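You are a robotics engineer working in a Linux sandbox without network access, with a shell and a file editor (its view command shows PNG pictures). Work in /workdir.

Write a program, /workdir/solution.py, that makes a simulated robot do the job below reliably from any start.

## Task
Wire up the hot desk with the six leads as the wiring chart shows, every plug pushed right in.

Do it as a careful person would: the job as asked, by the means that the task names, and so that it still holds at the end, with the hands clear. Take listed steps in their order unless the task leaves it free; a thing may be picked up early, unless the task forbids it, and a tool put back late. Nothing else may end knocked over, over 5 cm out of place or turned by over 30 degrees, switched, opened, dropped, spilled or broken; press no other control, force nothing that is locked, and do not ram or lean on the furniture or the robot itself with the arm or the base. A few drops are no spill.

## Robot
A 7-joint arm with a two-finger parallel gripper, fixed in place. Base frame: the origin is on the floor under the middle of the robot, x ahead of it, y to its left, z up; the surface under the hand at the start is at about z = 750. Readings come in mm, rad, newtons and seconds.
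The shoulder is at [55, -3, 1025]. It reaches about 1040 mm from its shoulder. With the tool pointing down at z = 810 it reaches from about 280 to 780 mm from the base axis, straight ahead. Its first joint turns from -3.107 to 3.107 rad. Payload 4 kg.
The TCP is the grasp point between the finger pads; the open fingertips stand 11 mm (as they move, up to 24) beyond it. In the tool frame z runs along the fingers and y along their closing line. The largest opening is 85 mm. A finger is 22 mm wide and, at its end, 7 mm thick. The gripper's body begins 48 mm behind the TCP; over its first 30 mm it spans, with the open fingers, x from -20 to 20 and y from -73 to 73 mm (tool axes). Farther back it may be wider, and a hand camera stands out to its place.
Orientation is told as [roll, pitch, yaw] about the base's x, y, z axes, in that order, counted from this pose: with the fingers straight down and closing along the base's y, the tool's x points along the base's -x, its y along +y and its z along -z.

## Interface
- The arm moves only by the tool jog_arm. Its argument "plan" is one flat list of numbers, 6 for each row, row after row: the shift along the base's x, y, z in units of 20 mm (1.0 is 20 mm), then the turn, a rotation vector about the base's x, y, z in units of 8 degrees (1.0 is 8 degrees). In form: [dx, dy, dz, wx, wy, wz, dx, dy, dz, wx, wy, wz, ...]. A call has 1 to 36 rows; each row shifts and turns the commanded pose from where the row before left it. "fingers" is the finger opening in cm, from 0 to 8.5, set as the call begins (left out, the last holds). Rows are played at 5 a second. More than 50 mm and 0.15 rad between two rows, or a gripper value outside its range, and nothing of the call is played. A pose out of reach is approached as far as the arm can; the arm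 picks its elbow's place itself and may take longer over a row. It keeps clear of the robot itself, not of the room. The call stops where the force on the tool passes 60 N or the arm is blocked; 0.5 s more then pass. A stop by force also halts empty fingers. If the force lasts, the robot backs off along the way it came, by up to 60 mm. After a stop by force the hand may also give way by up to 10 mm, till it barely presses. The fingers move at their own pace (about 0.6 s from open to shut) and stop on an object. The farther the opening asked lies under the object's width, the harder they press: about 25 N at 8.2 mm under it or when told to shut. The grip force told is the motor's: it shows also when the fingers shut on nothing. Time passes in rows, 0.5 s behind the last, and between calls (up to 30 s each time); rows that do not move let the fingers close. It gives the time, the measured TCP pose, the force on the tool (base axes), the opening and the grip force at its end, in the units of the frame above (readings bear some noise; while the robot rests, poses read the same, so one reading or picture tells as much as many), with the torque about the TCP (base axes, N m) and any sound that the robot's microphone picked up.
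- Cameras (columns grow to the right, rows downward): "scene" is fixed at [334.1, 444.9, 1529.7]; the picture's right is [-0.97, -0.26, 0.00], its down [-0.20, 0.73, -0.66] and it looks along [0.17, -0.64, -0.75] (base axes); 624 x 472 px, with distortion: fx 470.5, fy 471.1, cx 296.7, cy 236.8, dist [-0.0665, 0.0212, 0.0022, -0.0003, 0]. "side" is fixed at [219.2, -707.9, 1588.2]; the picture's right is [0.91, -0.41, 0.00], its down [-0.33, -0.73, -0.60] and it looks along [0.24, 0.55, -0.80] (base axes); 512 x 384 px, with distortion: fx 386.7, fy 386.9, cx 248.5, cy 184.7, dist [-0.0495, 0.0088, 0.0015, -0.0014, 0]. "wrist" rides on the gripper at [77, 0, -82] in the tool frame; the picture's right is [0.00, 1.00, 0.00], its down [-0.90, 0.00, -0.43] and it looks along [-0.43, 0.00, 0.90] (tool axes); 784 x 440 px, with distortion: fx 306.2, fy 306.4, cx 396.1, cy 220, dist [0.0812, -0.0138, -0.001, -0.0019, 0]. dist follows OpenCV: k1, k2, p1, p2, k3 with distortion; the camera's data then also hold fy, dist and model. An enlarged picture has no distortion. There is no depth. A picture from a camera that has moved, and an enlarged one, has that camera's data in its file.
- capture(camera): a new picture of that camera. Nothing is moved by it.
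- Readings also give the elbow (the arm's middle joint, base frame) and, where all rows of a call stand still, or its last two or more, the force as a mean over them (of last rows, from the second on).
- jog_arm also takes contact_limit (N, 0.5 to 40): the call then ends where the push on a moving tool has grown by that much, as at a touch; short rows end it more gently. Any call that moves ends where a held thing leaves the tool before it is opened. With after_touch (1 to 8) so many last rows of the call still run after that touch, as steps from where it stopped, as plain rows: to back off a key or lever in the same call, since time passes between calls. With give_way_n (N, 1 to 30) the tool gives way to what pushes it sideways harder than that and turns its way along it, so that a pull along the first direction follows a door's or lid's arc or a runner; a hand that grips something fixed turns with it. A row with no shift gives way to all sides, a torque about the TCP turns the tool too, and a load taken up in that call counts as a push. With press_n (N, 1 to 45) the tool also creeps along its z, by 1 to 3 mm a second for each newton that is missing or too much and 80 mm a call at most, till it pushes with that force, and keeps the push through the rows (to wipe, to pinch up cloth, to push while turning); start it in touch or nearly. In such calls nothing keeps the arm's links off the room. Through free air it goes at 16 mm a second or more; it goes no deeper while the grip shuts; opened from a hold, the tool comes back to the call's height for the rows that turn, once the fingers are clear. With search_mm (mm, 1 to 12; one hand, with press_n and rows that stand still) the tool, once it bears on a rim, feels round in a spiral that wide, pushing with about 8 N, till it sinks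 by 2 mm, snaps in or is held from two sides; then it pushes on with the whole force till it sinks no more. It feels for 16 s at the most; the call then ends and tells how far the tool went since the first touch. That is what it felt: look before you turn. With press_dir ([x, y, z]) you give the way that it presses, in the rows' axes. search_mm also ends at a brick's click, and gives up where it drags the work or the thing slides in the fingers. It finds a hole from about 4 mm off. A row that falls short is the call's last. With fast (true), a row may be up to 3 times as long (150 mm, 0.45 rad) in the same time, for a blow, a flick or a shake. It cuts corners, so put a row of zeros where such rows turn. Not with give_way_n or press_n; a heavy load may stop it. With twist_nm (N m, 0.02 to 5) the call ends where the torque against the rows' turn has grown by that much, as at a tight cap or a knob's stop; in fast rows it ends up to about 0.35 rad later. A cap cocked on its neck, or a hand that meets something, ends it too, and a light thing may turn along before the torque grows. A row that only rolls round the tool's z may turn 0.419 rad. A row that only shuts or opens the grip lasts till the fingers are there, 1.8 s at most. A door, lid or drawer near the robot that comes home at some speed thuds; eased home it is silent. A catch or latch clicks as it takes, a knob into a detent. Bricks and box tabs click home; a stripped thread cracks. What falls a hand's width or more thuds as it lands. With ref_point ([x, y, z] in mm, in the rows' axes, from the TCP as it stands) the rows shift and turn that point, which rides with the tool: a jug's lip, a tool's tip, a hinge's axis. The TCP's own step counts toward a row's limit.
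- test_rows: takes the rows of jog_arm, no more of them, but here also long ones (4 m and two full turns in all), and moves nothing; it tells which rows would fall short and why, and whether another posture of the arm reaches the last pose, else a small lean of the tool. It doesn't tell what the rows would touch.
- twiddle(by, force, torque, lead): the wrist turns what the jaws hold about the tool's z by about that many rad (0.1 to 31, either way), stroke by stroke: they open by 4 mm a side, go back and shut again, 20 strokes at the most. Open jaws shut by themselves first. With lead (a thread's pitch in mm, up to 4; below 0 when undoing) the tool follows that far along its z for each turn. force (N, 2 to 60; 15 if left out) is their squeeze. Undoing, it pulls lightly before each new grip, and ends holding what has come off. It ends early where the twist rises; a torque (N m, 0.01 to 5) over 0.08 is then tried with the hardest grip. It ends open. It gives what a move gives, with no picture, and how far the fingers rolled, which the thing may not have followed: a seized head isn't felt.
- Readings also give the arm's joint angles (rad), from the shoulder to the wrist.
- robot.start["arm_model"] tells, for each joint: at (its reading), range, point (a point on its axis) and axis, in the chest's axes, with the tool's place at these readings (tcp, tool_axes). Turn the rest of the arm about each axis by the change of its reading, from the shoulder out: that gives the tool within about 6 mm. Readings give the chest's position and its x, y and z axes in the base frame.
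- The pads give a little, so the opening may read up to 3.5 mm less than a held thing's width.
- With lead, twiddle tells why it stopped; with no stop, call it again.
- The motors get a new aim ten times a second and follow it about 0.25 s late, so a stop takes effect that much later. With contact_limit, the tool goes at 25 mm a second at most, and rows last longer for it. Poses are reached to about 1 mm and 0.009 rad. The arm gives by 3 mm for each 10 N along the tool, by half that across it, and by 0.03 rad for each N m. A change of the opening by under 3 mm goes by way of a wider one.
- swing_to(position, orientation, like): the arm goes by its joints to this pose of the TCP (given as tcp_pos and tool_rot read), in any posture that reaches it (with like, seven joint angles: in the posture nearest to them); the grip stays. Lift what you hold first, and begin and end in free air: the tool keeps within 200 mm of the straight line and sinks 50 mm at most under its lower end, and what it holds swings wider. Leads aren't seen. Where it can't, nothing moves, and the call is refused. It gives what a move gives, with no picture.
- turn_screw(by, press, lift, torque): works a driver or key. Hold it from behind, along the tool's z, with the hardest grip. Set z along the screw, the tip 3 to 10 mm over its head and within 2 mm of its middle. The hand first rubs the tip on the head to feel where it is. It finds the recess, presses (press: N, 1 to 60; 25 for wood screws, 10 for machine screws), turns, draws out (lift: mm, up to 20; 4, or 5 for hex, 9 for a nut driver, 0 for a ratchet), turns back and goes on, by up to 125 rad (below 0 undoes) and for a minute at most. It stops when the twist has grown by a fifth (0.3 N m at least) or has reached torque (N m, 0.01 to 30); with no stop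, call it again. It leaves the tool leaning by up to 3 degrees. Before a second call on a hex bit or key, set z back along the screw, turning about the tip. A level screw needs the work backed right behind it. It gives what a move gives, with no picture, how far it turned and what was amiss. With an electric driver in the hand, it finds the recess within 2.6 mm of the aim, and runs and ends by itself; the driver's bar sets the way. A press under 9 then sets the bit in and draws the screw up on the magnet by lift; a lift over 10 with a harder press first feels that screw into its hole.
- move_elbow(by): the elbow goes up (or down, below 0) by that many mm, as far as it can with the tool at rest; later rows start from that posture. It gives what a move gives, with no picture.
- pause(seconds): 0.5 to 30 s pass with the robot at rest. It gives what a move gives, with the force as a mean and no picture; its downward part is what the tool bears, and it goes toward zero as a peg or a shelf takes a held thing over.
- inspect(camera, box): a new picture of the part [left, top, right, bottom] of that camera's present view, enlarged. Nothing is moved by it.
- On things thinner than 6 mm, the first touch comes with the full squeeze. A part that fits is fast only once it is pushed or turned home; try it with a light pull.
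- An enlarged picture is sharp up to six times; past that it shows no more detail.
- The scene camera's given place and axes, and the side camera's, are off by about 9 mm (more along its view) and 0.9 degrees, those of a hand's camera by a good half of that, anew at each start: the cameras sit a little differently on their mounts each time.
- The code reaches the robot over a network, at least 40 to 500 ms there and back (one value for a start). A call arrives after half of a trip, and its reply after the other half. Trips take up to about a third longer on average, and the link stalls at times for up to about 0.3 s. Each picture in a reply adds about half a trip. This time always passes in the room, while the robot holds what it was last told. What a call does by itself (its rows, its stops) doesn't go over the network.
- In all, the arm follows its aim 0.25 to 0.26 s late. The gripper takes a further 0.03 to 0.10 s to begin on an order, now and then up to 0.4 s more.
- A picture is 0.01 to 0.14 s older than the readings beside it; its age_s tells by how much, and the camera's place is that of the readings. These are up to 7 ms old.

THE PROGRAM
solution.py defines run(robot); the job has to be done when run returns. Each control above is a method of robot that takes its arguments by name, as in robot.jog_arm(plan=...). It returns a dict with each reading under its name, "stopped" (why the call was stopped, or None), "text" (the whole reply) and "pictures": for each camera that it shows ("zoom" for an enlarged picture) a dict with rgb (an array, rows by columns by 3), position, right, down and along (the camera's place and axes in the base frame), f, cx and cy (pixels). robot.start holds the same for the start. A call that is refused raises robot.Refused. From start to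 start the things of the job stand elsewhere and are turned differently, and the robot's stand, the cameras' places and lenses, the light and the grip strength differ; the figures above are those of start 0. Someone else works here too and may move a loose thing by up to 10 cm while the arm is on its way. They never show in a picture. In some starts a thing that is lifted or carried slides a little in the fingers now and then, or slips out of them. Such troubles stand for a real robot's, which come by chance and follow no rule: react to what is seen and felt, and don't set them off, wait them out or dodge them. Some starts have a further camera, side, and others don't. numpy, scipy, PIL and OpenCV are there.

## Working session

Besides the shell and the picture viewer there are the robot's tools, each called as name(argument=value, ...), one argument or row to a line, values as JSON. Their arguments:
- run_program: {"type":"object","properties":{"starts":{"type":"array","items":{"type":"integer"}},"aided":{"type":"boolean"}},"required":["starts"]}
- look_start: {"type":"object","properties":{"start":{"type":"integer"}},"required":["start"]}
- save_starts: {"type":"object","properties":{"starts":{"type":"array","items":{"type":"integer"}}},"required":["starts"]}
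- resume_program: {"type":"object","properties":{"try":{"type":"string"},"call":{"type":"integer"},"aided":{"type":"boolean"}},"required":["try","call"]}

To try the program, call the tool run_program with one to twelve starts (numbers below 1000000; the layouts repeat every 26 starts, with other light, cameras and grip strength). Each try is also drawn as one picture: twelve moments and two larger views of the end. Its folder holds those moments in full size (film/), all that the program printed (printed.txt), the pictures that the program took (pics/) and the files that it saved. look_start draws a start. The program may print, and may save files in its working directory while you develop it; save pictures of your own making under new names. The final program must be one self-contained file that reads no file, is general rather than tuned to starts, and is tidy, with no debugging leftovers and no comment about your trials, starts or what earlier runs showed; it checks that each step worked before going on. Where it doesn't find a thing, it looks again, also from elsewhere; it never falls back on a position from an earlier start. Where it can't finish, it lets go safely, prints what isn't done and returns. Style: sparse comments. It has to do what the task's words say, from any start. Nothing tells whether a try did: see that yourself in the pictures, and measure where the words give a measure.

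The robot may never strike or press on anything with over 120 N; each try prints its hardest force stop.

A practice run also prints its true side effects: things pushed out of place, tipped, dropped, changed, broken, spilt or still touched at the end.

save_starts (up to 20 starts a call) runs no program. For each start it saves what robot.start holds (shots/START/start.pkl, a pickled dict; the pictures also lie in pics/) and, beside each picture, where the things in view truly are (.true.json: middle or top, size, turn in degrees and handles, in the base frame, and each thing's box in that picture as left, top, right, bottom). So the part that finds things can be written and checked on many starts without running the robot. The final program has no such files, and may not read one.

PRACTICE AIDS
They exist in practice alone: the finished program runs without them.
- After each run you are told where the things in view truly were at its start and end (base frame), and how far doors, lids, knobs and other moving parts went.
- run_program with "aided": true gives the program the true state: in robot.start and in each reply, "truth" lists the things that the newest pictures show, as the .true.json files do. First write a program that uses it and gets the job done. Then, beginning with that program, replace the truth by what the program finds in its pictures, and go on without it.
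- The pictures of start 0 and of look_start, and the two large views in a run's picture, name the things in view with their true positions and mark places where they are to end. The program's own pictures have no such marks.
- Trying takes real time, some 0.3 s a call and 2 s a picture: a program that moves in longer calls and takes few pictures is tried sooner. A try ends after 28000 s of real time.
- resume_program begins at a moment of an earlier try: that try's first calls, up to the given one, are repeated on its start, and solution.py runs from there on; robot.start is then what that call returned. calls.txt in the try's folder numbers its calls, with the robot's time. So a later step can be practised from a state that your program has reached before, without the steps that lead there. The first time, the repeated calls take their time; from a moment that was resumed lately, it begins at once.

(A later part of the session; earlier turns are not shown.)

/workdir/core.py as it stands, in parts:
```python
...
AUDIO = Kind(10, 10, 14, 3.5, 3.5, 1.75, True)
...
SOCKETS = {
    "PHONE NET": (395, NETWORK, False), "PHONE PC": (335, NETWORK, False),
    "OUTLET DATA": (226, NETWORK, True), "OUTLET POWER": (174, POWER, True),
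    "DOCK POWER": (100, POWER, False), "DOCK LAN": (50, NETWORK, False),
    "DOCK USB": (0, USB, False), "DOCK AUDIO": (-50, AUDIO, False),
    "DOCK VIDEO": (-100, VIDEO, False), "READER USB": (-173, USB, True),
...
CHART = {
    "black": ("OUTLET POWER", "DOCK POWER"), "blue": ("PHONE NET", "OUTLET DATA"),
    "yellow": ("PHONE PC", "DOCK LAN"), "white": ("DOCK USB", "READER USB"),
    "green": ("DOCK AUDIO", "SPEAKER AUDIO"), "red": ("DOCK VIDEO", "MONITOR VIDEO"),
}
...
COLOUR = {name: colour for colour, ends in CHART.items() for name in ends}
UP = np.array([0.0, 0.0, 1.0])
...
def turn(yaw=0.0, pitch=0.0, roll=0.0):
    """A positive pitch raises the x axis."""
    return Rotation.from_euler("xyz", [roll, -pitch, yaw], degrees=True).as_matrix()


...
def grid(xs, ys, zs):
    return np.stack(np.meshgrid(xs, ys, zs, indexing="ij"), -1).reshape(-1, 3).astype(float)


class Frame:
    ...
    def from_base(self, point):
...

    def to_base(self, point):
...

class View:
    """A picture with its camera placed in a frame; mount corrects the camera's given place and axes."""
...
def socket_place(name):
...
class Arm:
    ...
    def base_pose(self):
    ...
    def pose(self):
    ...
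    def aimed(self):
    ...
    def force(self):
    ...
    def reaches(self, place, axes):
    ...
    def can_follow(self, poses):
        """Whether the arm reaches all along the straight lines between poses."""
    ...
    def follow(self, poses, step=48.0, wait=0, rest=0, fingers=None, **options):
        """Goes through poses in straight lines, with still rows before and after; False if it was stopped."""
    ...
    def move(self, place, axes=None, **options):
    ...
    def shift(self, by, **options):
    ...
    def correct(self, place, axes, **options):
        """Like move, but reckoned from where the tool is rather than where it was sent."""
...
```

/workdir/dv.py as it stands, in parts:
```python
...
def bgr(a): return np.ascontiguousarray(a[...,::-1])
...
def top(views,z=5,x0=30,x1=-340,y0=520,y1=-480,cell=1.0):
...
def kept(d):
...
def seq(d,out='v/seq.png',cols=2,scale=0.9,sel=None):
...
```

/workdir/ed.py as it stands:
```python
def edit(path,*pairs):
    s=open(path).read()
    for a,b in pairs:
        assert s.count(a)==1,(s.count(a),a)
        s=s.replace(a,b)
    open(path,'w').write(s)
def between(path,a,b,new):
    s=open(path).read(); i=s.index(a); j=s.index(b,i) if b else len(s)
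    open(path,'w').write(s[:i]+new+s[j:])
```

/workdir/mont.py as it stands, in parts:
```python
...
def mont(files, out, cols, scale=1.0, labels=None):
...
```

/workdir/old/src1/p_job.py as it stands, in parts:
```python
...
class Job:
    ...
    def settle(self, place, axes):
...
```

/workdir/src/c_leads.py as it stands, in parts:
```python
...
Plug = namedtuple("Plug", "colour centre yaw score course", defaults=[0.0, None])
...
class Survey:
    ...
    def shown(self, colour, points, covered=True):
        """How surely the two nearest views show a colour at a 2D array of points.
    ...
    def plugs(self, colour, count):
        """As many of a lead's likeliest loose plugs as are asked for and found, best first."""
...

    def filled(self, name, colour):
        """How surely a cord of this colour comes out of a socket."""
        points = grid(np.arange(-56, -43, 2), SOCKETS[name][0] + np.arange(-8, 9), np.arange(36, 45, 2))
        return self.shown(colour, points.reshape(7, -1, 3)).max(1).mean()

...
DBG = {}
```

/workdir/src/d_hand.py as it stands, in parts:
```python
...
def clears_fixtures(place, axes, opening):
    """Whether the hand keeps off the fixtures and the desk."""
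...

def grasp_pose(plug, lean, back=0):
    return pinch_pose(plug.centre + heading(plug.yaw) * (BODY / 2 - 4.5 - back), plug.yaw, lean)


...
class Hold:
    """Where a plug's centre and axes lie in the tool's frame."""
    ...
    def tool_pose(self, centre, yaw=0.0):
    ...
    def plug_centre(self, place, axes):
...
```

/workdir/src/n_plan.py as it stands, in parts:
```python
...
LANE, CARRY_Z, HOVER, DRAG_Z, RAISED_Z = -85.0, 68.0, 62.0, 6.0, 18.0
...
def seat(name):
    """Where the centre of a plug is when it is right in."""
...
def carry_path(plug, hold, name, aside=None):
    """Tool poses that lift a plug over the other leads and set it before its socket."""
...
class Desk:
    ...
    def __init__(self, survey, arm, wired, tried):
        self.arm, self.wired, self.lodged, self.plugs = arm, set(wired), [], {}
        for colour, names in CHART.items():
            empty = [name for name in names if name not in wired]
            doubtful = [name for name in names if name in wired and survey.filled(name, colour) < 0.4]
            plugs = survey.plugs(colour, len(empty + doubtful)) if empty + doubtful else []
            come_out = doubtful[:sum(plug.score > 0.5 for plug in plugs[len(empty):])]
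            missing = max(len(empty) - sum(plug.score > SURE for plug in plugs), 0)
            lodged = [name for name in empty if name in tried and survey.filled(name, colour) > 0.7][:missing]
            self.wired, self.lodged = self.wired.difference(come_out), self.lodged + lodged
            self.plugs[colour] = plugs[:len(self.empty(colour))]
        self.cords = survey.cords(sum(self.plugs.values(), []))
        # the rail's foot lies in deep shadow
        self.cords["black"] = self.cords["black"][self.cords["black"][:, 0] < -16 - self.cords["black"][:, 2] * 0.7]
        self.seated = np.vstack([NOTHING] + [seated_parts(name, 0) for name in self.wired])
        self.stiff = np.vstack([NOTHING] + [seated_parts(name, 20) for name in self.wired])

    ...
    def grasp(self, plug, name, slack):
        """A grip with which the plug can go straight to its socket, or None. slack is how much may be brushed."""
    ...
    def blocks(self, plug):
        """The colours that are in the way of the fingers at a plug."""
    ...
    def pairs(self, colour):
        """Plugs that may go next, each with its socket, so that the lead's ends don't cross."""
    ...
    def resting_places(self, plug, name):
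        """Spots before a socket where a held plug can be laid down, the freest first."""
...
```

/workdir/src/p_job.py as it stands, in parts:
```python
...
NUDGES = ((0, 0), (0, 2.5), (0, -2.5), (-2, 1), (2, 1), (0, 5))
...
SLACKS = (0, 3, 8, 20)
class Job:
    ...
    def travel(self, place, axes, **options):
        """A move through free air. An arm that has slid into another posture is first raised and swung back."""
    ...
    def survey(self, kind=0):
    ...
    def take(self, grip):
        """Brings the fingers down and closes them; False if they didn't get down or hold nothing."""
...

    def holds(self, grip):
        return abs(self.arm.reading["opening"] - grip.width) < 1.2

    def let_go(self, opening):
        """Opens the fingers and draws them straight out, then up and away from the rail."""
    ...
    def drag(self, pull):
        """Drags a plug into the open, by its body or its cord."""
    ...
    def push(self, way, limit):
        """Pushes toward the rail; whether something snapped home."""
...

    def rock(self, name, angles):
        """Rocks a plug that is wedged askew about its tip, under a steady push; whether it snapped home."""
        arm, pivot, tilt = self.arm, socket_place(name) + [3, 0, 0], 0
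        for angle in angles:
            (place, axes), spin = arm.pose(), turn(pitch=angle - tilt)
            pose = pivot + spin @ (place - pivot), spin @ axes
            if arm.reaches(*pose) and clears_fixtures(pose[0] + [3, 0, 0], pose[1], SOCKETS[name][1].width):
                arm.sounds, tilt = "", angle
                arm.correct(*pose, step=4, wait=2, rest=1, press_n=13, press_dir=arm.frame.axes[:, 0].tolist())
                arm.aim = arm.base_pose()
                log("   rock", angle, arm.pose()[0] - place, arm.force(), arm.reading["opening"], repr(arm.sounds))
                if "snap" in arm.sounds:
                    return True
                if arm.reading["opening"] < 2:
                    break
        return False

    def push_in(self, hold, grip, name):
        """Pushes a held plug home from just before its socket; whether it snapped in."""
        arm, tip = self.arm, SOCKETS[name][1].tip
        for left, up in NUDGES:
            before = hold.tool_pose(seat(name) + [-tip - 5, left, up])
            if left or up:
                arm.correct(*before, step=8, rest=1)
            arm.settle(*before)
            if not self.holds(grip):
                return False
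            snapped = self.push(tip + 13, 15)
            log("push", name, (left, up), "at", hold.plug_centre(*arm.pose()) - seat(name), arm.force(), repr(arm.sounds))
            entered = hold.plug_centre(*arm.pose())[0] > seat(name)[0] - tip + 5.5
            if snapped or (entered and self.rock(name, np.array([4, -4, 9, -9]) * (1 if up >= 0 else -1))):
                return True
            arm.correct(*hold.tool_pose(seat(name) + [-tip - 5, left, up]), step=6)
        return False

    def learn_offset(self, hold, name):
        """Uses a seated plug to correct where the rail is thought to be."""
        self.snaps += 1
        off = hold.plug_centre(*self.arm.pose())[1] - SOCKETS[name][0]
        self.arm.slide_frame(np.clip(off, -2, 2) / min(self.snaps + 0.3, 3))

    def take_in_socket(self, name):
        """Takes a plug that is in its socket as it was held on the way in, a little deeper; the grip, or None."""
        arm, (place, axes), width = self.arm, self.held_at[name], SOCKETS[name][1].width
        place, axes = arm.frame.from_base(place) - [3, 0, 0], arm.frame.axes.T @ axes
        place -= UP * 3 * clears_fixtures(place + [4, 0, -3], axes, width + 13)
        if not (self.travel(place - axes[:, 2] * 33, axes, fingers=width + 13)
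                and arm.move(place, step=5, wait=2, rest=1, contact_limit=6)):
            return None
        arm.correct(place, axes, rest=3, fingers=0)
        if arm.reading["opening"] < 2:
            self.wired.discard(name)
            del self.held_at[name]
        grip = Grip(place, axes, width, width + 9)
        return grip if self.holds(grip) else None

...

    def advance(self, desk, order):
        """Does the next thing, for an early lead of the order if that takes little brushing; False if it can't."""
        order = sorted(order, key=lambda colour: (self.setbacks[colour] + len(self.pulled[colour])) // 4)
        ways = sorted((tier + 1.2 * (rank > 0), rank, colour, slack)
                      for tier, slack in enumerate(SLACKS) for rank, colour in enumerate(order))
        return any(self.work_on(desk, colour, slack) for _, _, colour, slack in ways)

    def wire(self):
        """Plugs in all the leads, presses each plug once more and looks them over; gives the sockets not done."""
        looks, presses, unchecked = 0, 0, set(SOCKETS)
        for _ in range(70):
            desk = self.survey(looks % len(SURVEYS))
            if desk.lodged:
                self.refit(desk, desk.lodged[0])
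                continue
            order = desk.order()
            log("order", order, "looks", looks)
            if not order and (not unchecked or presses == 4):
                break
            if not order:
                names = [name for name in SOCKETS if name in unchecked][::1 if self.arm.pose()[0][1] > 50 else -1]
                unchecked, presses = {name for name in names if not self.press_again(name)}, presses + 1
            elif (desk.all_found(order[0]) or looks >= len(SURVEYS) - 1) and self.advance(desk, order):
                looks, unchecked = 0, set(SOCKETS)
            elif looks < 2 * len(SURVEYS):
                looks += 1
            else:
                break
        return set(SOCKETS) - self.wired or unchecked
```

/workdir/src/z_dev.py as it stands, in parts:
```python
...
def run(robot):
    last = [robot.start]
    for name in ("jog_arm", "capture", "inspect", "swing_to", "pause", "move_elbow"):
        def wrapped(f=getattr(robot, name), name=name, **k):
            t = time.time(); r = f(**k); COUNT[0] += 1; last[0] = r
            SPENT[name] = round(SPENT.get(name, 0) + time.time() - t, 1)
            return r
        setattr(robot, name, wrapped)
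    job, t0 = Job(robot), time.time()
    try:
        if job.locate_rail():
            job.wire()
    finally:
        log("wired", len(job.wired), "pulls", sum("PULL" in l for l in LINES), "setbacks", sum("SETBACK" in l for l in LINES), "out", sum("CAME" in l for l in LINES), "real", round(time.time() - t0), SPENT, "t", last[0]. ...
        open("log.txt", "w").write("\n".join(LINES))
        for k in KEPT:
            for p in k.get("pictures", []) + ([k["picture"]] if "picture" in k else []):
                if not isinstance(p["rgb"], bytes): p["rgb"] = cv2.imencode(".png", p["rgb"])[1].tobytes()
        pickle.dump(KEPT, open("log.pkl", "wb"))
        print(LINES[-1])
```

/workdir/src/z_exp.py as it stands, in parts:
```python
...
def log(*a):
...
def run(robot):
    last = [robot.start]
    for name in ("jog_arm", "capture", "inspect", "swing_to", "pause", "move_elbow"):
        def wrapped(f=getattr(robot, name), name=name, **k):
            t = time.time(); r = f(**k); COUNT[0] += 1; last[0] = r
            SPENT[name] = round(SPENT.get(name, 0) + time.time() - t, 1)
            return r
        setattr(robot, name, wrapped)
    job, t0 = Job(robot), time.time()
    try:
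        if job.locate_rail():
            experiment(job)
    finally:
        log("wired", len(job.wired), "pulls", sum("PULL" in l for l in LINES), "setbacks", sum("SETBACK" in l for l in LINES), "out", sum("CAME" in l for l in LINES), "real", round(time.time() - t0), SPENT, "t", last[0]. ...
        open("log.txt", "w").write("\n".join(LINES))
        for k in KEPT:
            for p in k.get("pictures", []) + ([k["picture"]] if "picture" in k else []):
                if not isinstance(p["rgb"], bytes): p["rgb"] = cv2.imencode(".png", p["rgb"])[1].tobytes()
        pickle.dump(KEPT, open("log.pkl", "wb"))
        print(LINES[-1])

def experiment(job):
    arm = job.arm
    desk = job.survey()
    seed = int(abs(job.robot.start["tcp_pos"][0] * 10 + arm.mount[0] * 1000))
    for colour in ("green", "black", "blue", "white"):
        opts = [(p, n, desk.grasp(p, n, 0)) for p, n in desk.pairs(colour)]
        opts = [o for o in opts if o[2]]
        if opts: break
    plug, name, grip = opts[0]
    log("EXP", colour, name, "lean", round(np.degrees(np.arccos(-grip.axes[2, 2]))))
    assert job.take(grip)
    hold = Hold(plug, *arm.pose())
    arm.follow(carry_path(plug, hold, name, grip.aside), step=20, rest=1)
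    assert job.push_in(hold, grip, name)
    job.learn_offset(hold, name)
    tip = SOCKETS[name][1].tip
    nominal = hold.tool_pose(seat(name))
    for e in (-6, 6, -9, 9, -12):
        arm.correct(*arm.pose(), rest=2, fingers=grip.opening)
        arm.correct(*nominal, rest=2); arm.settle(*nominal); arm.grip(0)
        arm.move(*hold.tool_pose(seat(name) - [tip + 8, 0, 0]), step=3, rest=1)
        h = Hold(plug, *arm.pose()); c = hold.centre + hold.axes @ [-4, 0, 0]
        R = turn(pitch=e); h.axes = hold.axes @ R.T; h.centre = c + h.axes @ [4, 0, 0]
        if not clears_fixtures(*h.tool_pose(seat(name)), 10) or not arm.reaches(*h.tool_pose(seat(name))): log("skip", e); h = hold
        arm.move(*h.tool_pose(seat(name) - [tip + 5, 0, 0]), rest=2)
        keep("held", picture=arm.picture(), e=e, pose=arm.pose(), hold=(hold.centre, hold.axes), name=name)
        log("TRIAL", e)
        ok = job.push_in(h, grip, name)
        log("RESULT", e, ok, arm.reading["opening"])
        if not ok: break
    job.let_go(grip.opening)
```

View /workdir/v/seq.png

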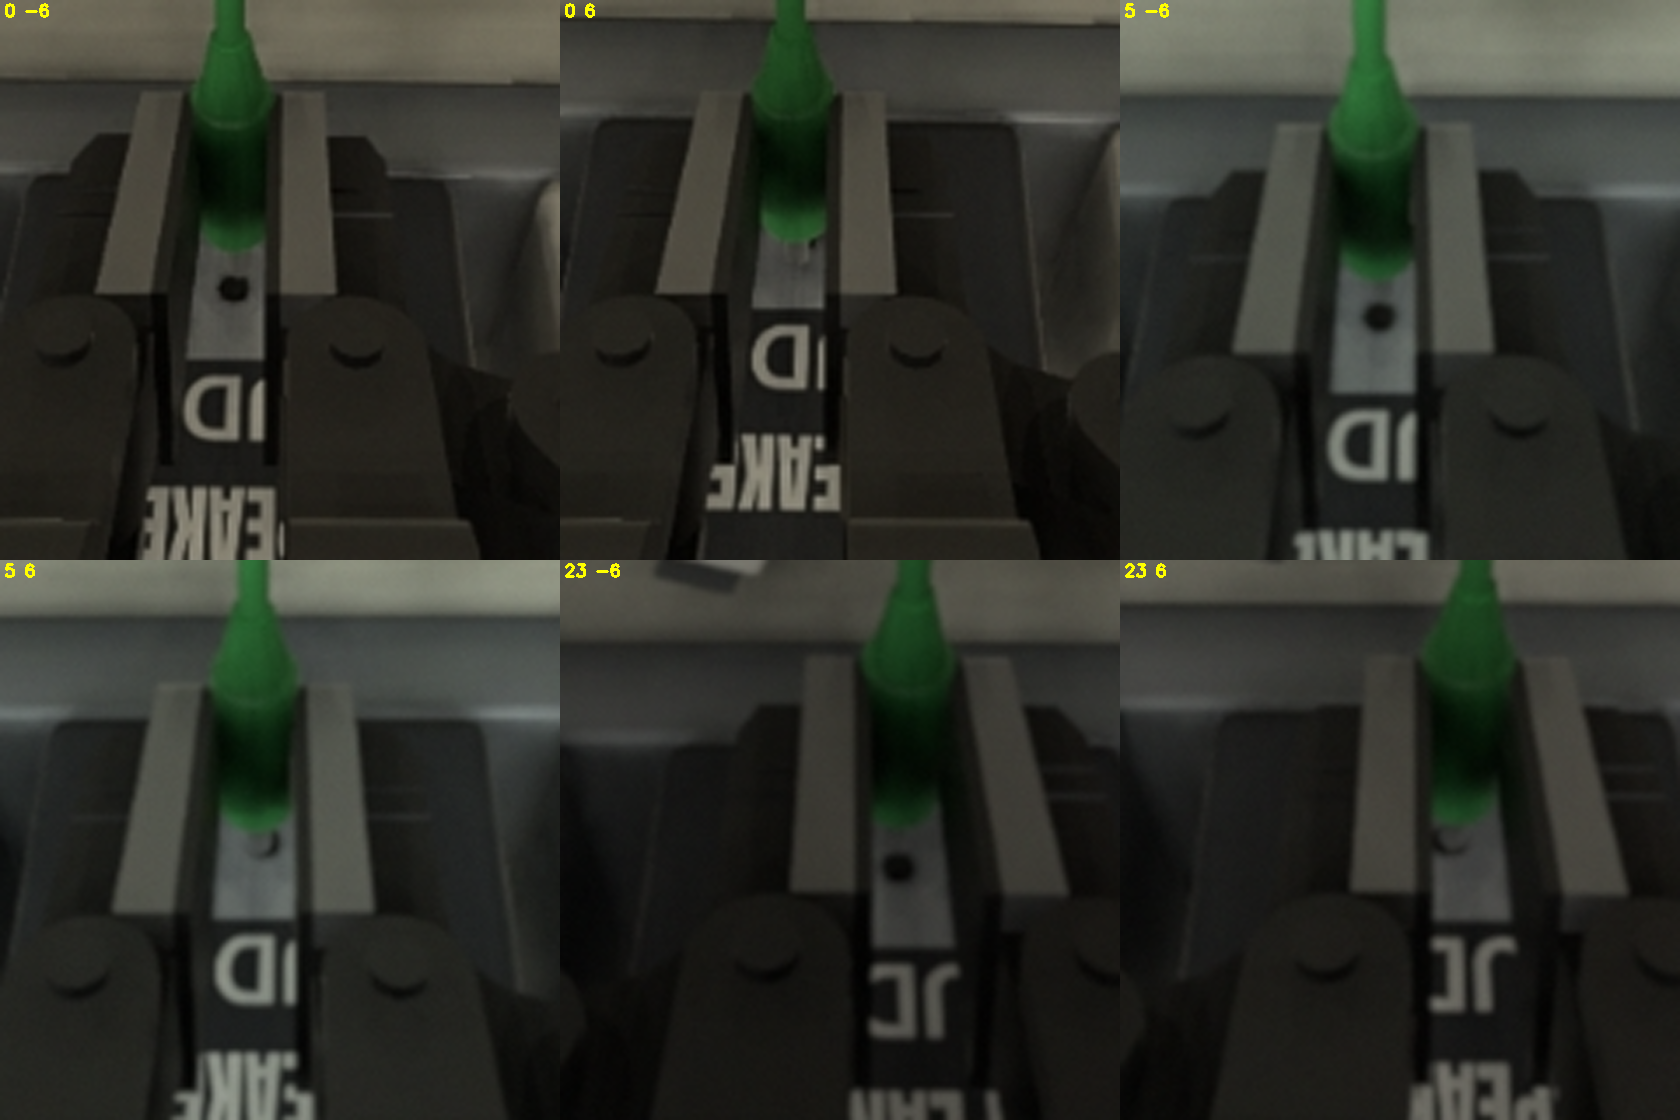

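```bash
cd /workdir && cat > crop.py <<'EOF'
from dv import *
import sys
def crops(items,cols=4,half=70,scale=3.0):
    ims=[];lab=[];cache={}
    for d,call,x,y in items:
        if d not in cache: cache[d]=kept(d)
        K,F,m=cache[d]; k=[k for k in K if k['what']=='survey' and k['call']<=call][-1]
        V=[View(p,F,m) for p in k['pictures']]; V.sort(key=lambda v:abs(v.eye[1]-y))
        for v in V[:2]:
            ims.append(bgr(top([v],x0=x+half,x1=x-half,y0=y+half,y1=y-half,cell=1/scale))); lab.append(f"{d[5:]} {call}")
    mont(ims,'v/seq.png',cols,1.0,lab)
if __name__=='__main__': crops(eval(sys.argv[1]))
EOF
python3 crop.py "[('runs/021_start23',222,-125,145),('runs/020_start23',247,-125,155),('runs/021_start14',390,-86,-18),('runs/021_start14',424,-115,89),('runs/021_start14',448,-103,86),('runs/021_start14',57,-76,108)]"
```

```text
(no output)
```

View /workdir/v/seq.png

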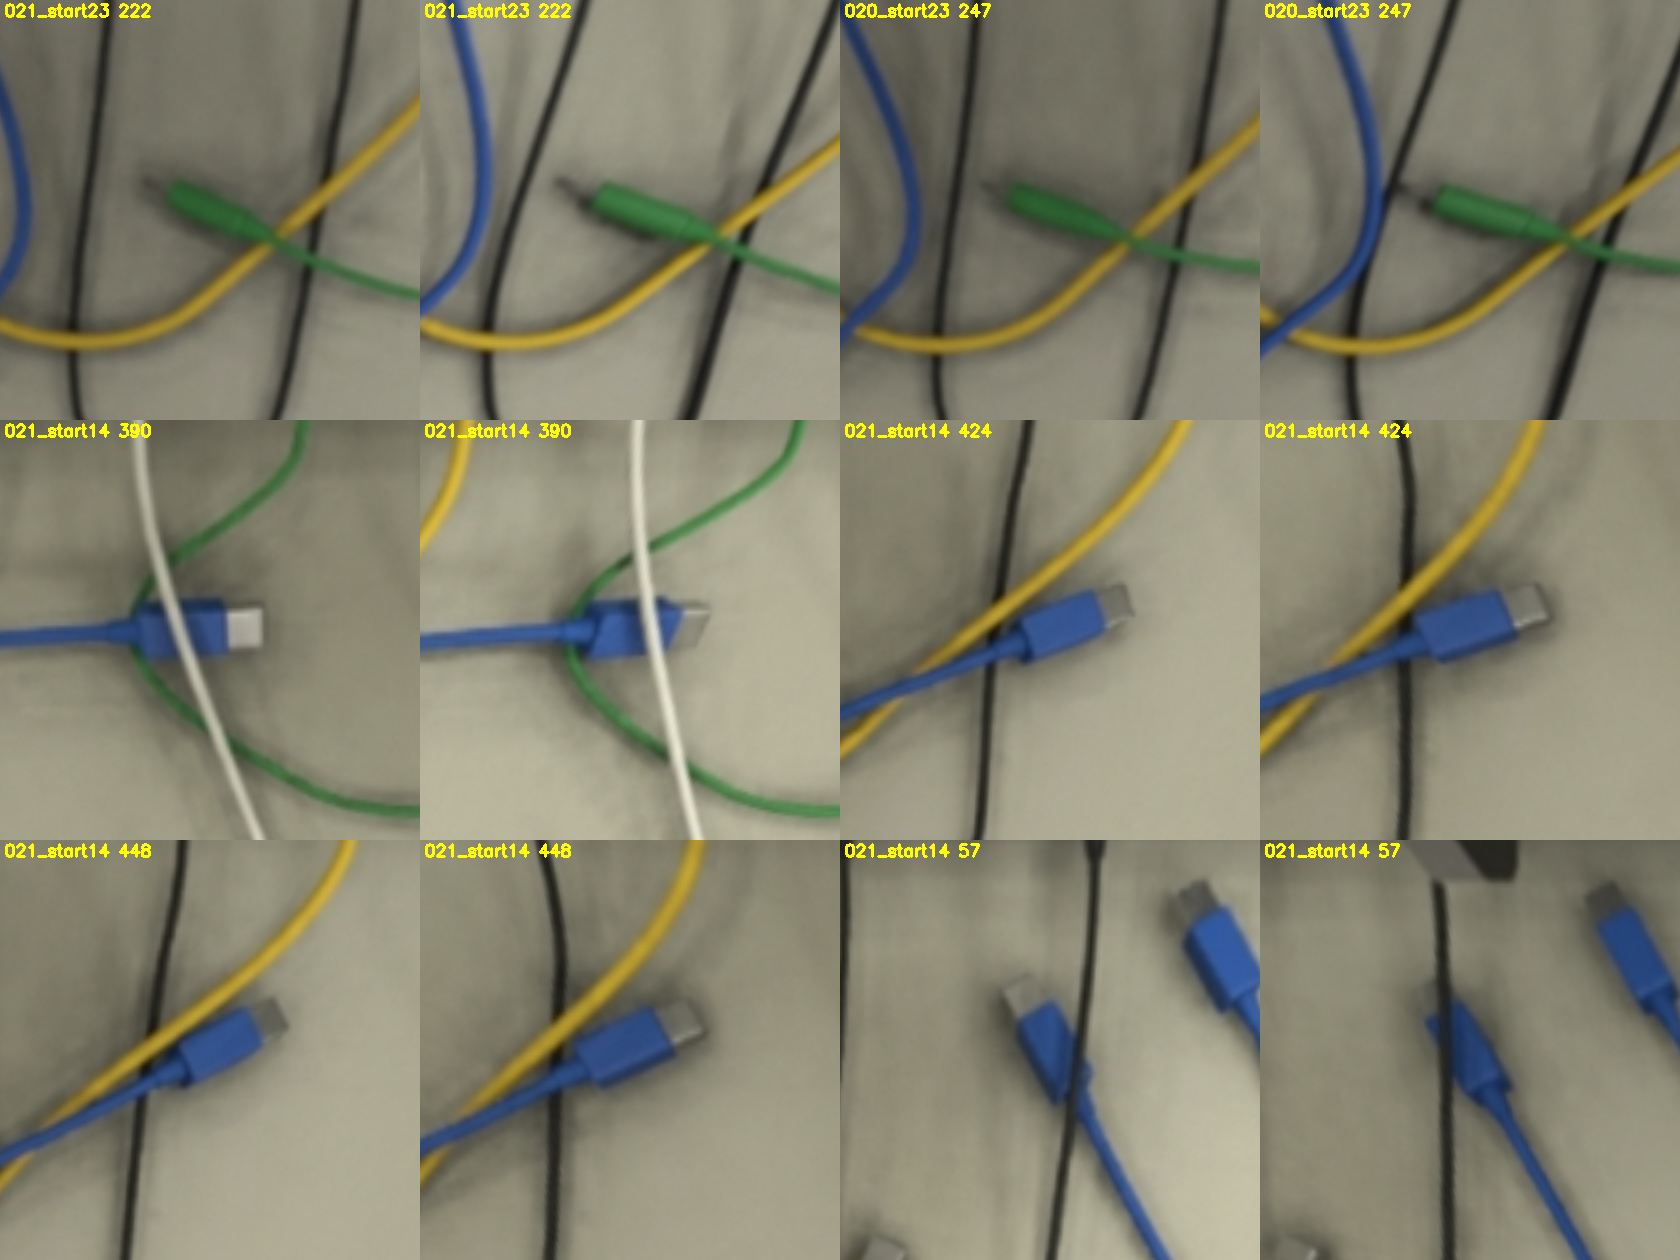

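```bash
cd /workdir && cat > /tmp/e4.py <<'EOF'
import sys; sys.path.insert(0,'/workdir')
from ed import *
edit('src/d_hand.py',('''def grasp_pose(plug''','''def tilted(place, axes, pivot, angle):
    """A pose that leans back by so much more, about a pivot."""
    spin = turn(pitch=angle)
    return pivot + spin @ (place - pivot), spin @ axes


def grasp_pose(plug'''))
edit('src/c_leads.py',
('''    def filled(self, name, colour):
        """How surely a cord of this colour comes out of a socket."""
        points = grid(np.arange(-56, -43, 2), SOCKETS[name][0] + np.arange(-8, 9), np.arange(36, 45, 2))
        return self.shown(colour, points''','''    def filled(self, name, sag):
        """How surely the right cord comes out of a socket, sagging by no more than so much."""
        points = grid(np.arange(-56, -43, 2), SOCKETS[name][0] + np.arange(-8, 9), 44 - np.arange(0, sag + 3, 2))
        return self.shown(COLOUR[name], points'''))
edit('src/n_plan.py',('survey.filled(name, colour) < 0.4','survey.filled(name, 6) < 0.4'),('survey.filled(name, colour) > 0.7','survey.filled(name, 20) > 0.5'))
between('src/p_job.py','    def rock','    def learn_offset','''    def enter(self, hold, grip, name):
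        """Pushes a held plug into its socket from just before it; whether its tip went in."""
        arm, tip = self.arm, SOCKETS[name][1].tip
        for left, up in NUDGES:
            before = hold.tool_pose(seat(name) + [-tip - 5, left, up])
            if left or up:
                arm.correct(*before, step=8, rest=1)
            arm.settle(*before)
            if not self.holds(grip):
                break
            snapped = self.push(tip + 13, 15)
            log("push", name, (left, up), "at", hold.plug_centre(*arm.pose()) - seat(name), arm.force(), repr(arm.sounds))
            if snapped or hold.plug_centre(*arm.pose())[0] > seat(name)[0] - tip + 5.5:
                return True
            arm.correct(*before, step=6)
        return False

    def rock(self, name):
        """Lifts the sagging end of a held plug by steps, under a steady push; whether it snapped home."""
        arm, tilt = self.arm, 0
        for angle in (0, -4, -8, -12, -16, -20, -6, 4):
            place, axes = tilted(*arm.pose(), socket_place(name) + [3, 0, 0], angle - tilt)
            if arm.reaches(place, axes) and clears_fixtures(place + [2, 0, 0], axes, SOCKETS[name][1].width):
                arm.sounds, tilt, p0 = "", angle, arm.pose()[0]
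                arm.correct(place, axes, step=4, wait=2, rest=1, press_n=14, press_dir=arm.frame.axes[:, 0].tolist())
                arm.aim = arm.base_pose()
                log("   rock", angle, arm.pose()[0] - place, arm.force(), arm.reading["opening"], repr(arm.sounds))
                if "snap" in arm.sounds or arm.reading["opening"] < 2:
                    break
        return "snap" in arm.sounds

''')
between('src/p_job.py','    def take_in_socket','    def advance','''    def take_in_socket(self, name, out=0, sags=()):
        """Takes a plug in its socket as it was held on the way in, but deeper; whether the fingers hold it.

        The plug may stand out by some way, and sag by about the first of the angles that the hand has room for."""
        arm, (place, axes), width = self.arm, self.held_at[name], SOCKETS[name][1].width
        place, axes = arm.frame.from_base(place) - [3 + out, 0, 0], arm.frame.axes.T @ axes
        deeper = [tilted(place - UP * (3 + out / 3), axes, socket_place(name), sag) for sag in (*sags, 0)]
        place, axes = next(((at, turned) for at, turned in deeper if arm.reaches(at, turned)
                            and clears_fixtures(at + [4, 0, 0], turned, width + 13)), (place, axes))
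        if not (self.travel(place - axes[:, 2] * 36, axes, fingers=width + 13)
                and arm.move(place, step=5, wait=2, rest=1, contact_limit=6)):
            return False
        arm.correct(place, axes, rest=3, fingers=0)
        if arm.reading["opening"] < 2:
            self.wired.discard(name)
            del self.held_at[name]
        return self.holds(width)

    def press_again(self, name):
        """Presses a plug that went in once more; whether it is there and moves no farther."""
        arm, home = self.arm, False
        if self.take_in_socket(name):
            start = arm.pose()[0]
            snapped = self.push(10, 14)
            log("press", name, arm.pose()[0] - start, arm.force(), arm.reading["opening"], arm.sounds)
            home = snapped or arm.pose()[0][0] - start[0] < 2.5
            if snapped: log("WAS LOOSE", name)
        if not home: log("LOOSE", name, arm.pose()[0], arm.reading["opening"])
        self.let_go(SOCKETS[name][1].width + 9)
        return home

    def lay_down(self, desk, plug, hold, name):
        """Sets a plug that is held before its socket on a free spot, for a fresh grip."""
        arm = self.arm
        for spot in desk.resting_places(plug, name):
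            path = [hold.tool_pose(np.r_[spot[:2], z]) for z in (CARRY_Z, spot[2] + 18, spot[2] + 1)]
            if arm.can_follow(path):
                arm.shift([-8, 0, CARRY_Z - hold.plug_centre(*arm.aimed())[2]])
                arm.follow(path[:2], step=16)
                arm.move(*path[2], step=4, contact_limit=5)
                return

    def refit(self, desk, name):
        """Works home a plug that is stuck short of it, or else draws it out and lays it down."""
        arm, kind = self.arm, SOCKETS[name][1]
        taken = self.take_in_socket(name, 3, (12, 6))
        log("REFIT", name, taken, arm.reading["opening"])
        if taken and self.rock(name):
            self.wired.add(name)
            self.held_at[name] = (arm.base_pose()[0] + UP * 3 + arm.frame.axes[:, 0] * 2, arm.base_pose()[1])
        elif taken and self.holds(kind.width):
            plug = Plug(COLOUR[name], seat(name) - [3, 0, 0], 0.0)
            hold = Hold(plug, *arm.pose())
            arm.shift([-kind.tip - 8, 0, 0], step=3, rest=1)
            self.lay_down(desk, plug, hold, name)
        elif self.setbacks[COLOUR[name]] > 4:
            self.held_at.pop(name, None)
        self.let_go(kind.width + 9)

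    def plug_in(self, desk, plug, grip, name):
        """Takes a plug from the desk to its socket and pushes it home."""
        arm, entered = self.arm, False
        if self.take(grip) and self.holds(grip.width):
            hold = Hold(plug, *arm.pose())
            place, axes = hold.tool_pose(seat(name))
            self.held_at[name] = arm.frame.to_base(place), arm.frame.axes @ axes
            carried = arm.follow(carry_path(plug, hold, name, grip.aside), step=20, rest=1)
            entered = carried and self.enter(hold, grip, name)
            if entered and "snap" not in arm.sounds:
                # a plug that is wedged askew lines itself up in a loose grip
                arm.correct(*arm.pose(), rest=2, fingers=grip.width - 0.5)
                arm.grip(0)
                self.push(13, 18)
                log("push", name, "again at", hold.plug_centre(*arm.pose()) - seat(name), arm.force(), repr(arm.sounds))
            if entered and "snap" in arm.sounds:
                self.wired.add(name)
                self.held_at[name] = arm.base_pose()
                self.learn_offset(hold, name)
            elif not entered and arm.reading["opening"] > 2:
                self.lay_down(desk, plug, hold, name)
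        self.let_go(grip.opening)
        if entered and name not in self.wired:
            self.refit(desk, name)

    def try_plugging(self, desk, colour, slack):
        for plug, name in desk.pairs(colour):
            grip = desk.grasp(plug, name, slack + 2 * max(len(self.pulled[colour]) - 1, 0))
            if grip:
                log("PLUG", colour, plug.centre[:2], round(plug.yaw), name, "lean", round(np.degrees(np.arccos(-grip.axes[2, 2]))), "opening", grip.opening, "slack", slack, "" if grip.aside is None else f"aside {grip.aside}")
                self.plug_in(desk, plug, grip, name)
                if name in self.wired:
                    self.setbacks[colour], self.pulled[colour] = 0, []
                else:
                    log("SETBACK")
                    self.setbacks[colour] += 1
                return True
        return False

    def try_dragging(self, desk, colour, slack):
        for plug, name in desk.pairs(colour):
            pull = desk.pull(plug, name, slack, self.pulled[colour])
            if pull:
                log("PULL", colour, plug.centre[:2], round(plug.yaw), desk.blocks(plug), DBG["pull"], "slack", slack)
                self.pulled[colour].append(pull)
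                self.drag(pull)
                return True
        return False

    def work_on(self, desk, colour, slack):
        """Does the next thing for a lead, with a drag after every two failed tries; False if there is no way."""
        ways = [self.try_plugging, self.try_dragging]
        if self.setbacks[colour] >= 2 * (len(self.pulled[colour]) + 1):
            ways = [self.try_dragging] + [self.try_plugging] * (slack == SLACKS[-1])
        return any(way(desk, colour, slack) for way in ways)

''')
edit('src/p_job.py',
('''    def holds(self, grip):
        return abs(self.arm.reading["opening"] - grip.width) < 1.2''','''    def holds(self, width):
        return abs(self.arm.reading["opening"] - width) < 1.2'''),
('''            if not self.holds(grip):
                break
            snapped''','''            if not self.holds(grip.width):
                break
            snapped'''),
('''                self.refit(desk, desk.lodged[0])
''','''                self.setbacks[COLOUR[desk.lodged[0]]] += 1
                self.refit(desk, desk.lodged[0])
'''))
EOF
python3 /tmp/e4.py; python3 - <<'EOF'
s=open('/workdir/src/z_dev.py').read()
s=s.replace('''            job.wire()''','''            experiment(job)''')
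s+='''
def experiment(job):
    arm = job.arm
    desk = job.survey()
    pick = int(round(arm.frame.origin[1] / 50) + round(arm.frame.yaw / 45) + round(arm.frame.origin[0] / 50))
    names = ["DOCK AUDIO", "SPEAKER AUDIO"] if pick % 2 else ["SPEAKER AUDIO", "DOCK AUDIO"]
    for colour in ("green", ["black", "white", "blue", "red"][pick % 4]):
        opts = [(p, min(CHART[colour], key=lambda n: abs(SOCKETS[n][0] - p.centre[1])) if colour != "green" else names[0]) for p in desk.plugs[colour]]
        opts = [(p, n, desk.grasp(p, n, 0)) for p, n in opts]
        opts = [o for o in opts if o[2]]
        if not opts: continue
        plug, name, grip = opts[0]
        log("EXP", colour, name, "lean", round(np.degrees(np.arccos(-grip.axes[2, 2]))))
        job.plug_in(desk, plug, grip, name)
        tip = SOCKETS[name][1].tip
        for inside in (8, 5, 3.5):
            if name not in job.wired or not job.take_in_socket(name): break
            p0 = arm.pose()
            arm.move(p0[0] - [tip + 6, 0, 0], step=3, rest=2)
            arm.correct(p0[0] - [tip - inside, 0, 0], p0[1], step=2, rest=2)
            log("TRIAL", name, inside, arm.pose()[0] - p0[0])
            job.wired.discard(name)
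            job.let_go(grip.opening)
            if inside == 3.5:
                desk = job.survey()
                log("   lodged", desk.lodged)
            job.refit(desk, name)
            log("RESULT", name, inside, name in job.wired)
        if name in job.wired: job.press_again(name)
        desk = job.survey()
'''
open('/workdir/src/z_exp.py','w').write(s)
EOF
bash build.sh src/z_exp.py
```

```text
(no output)
```

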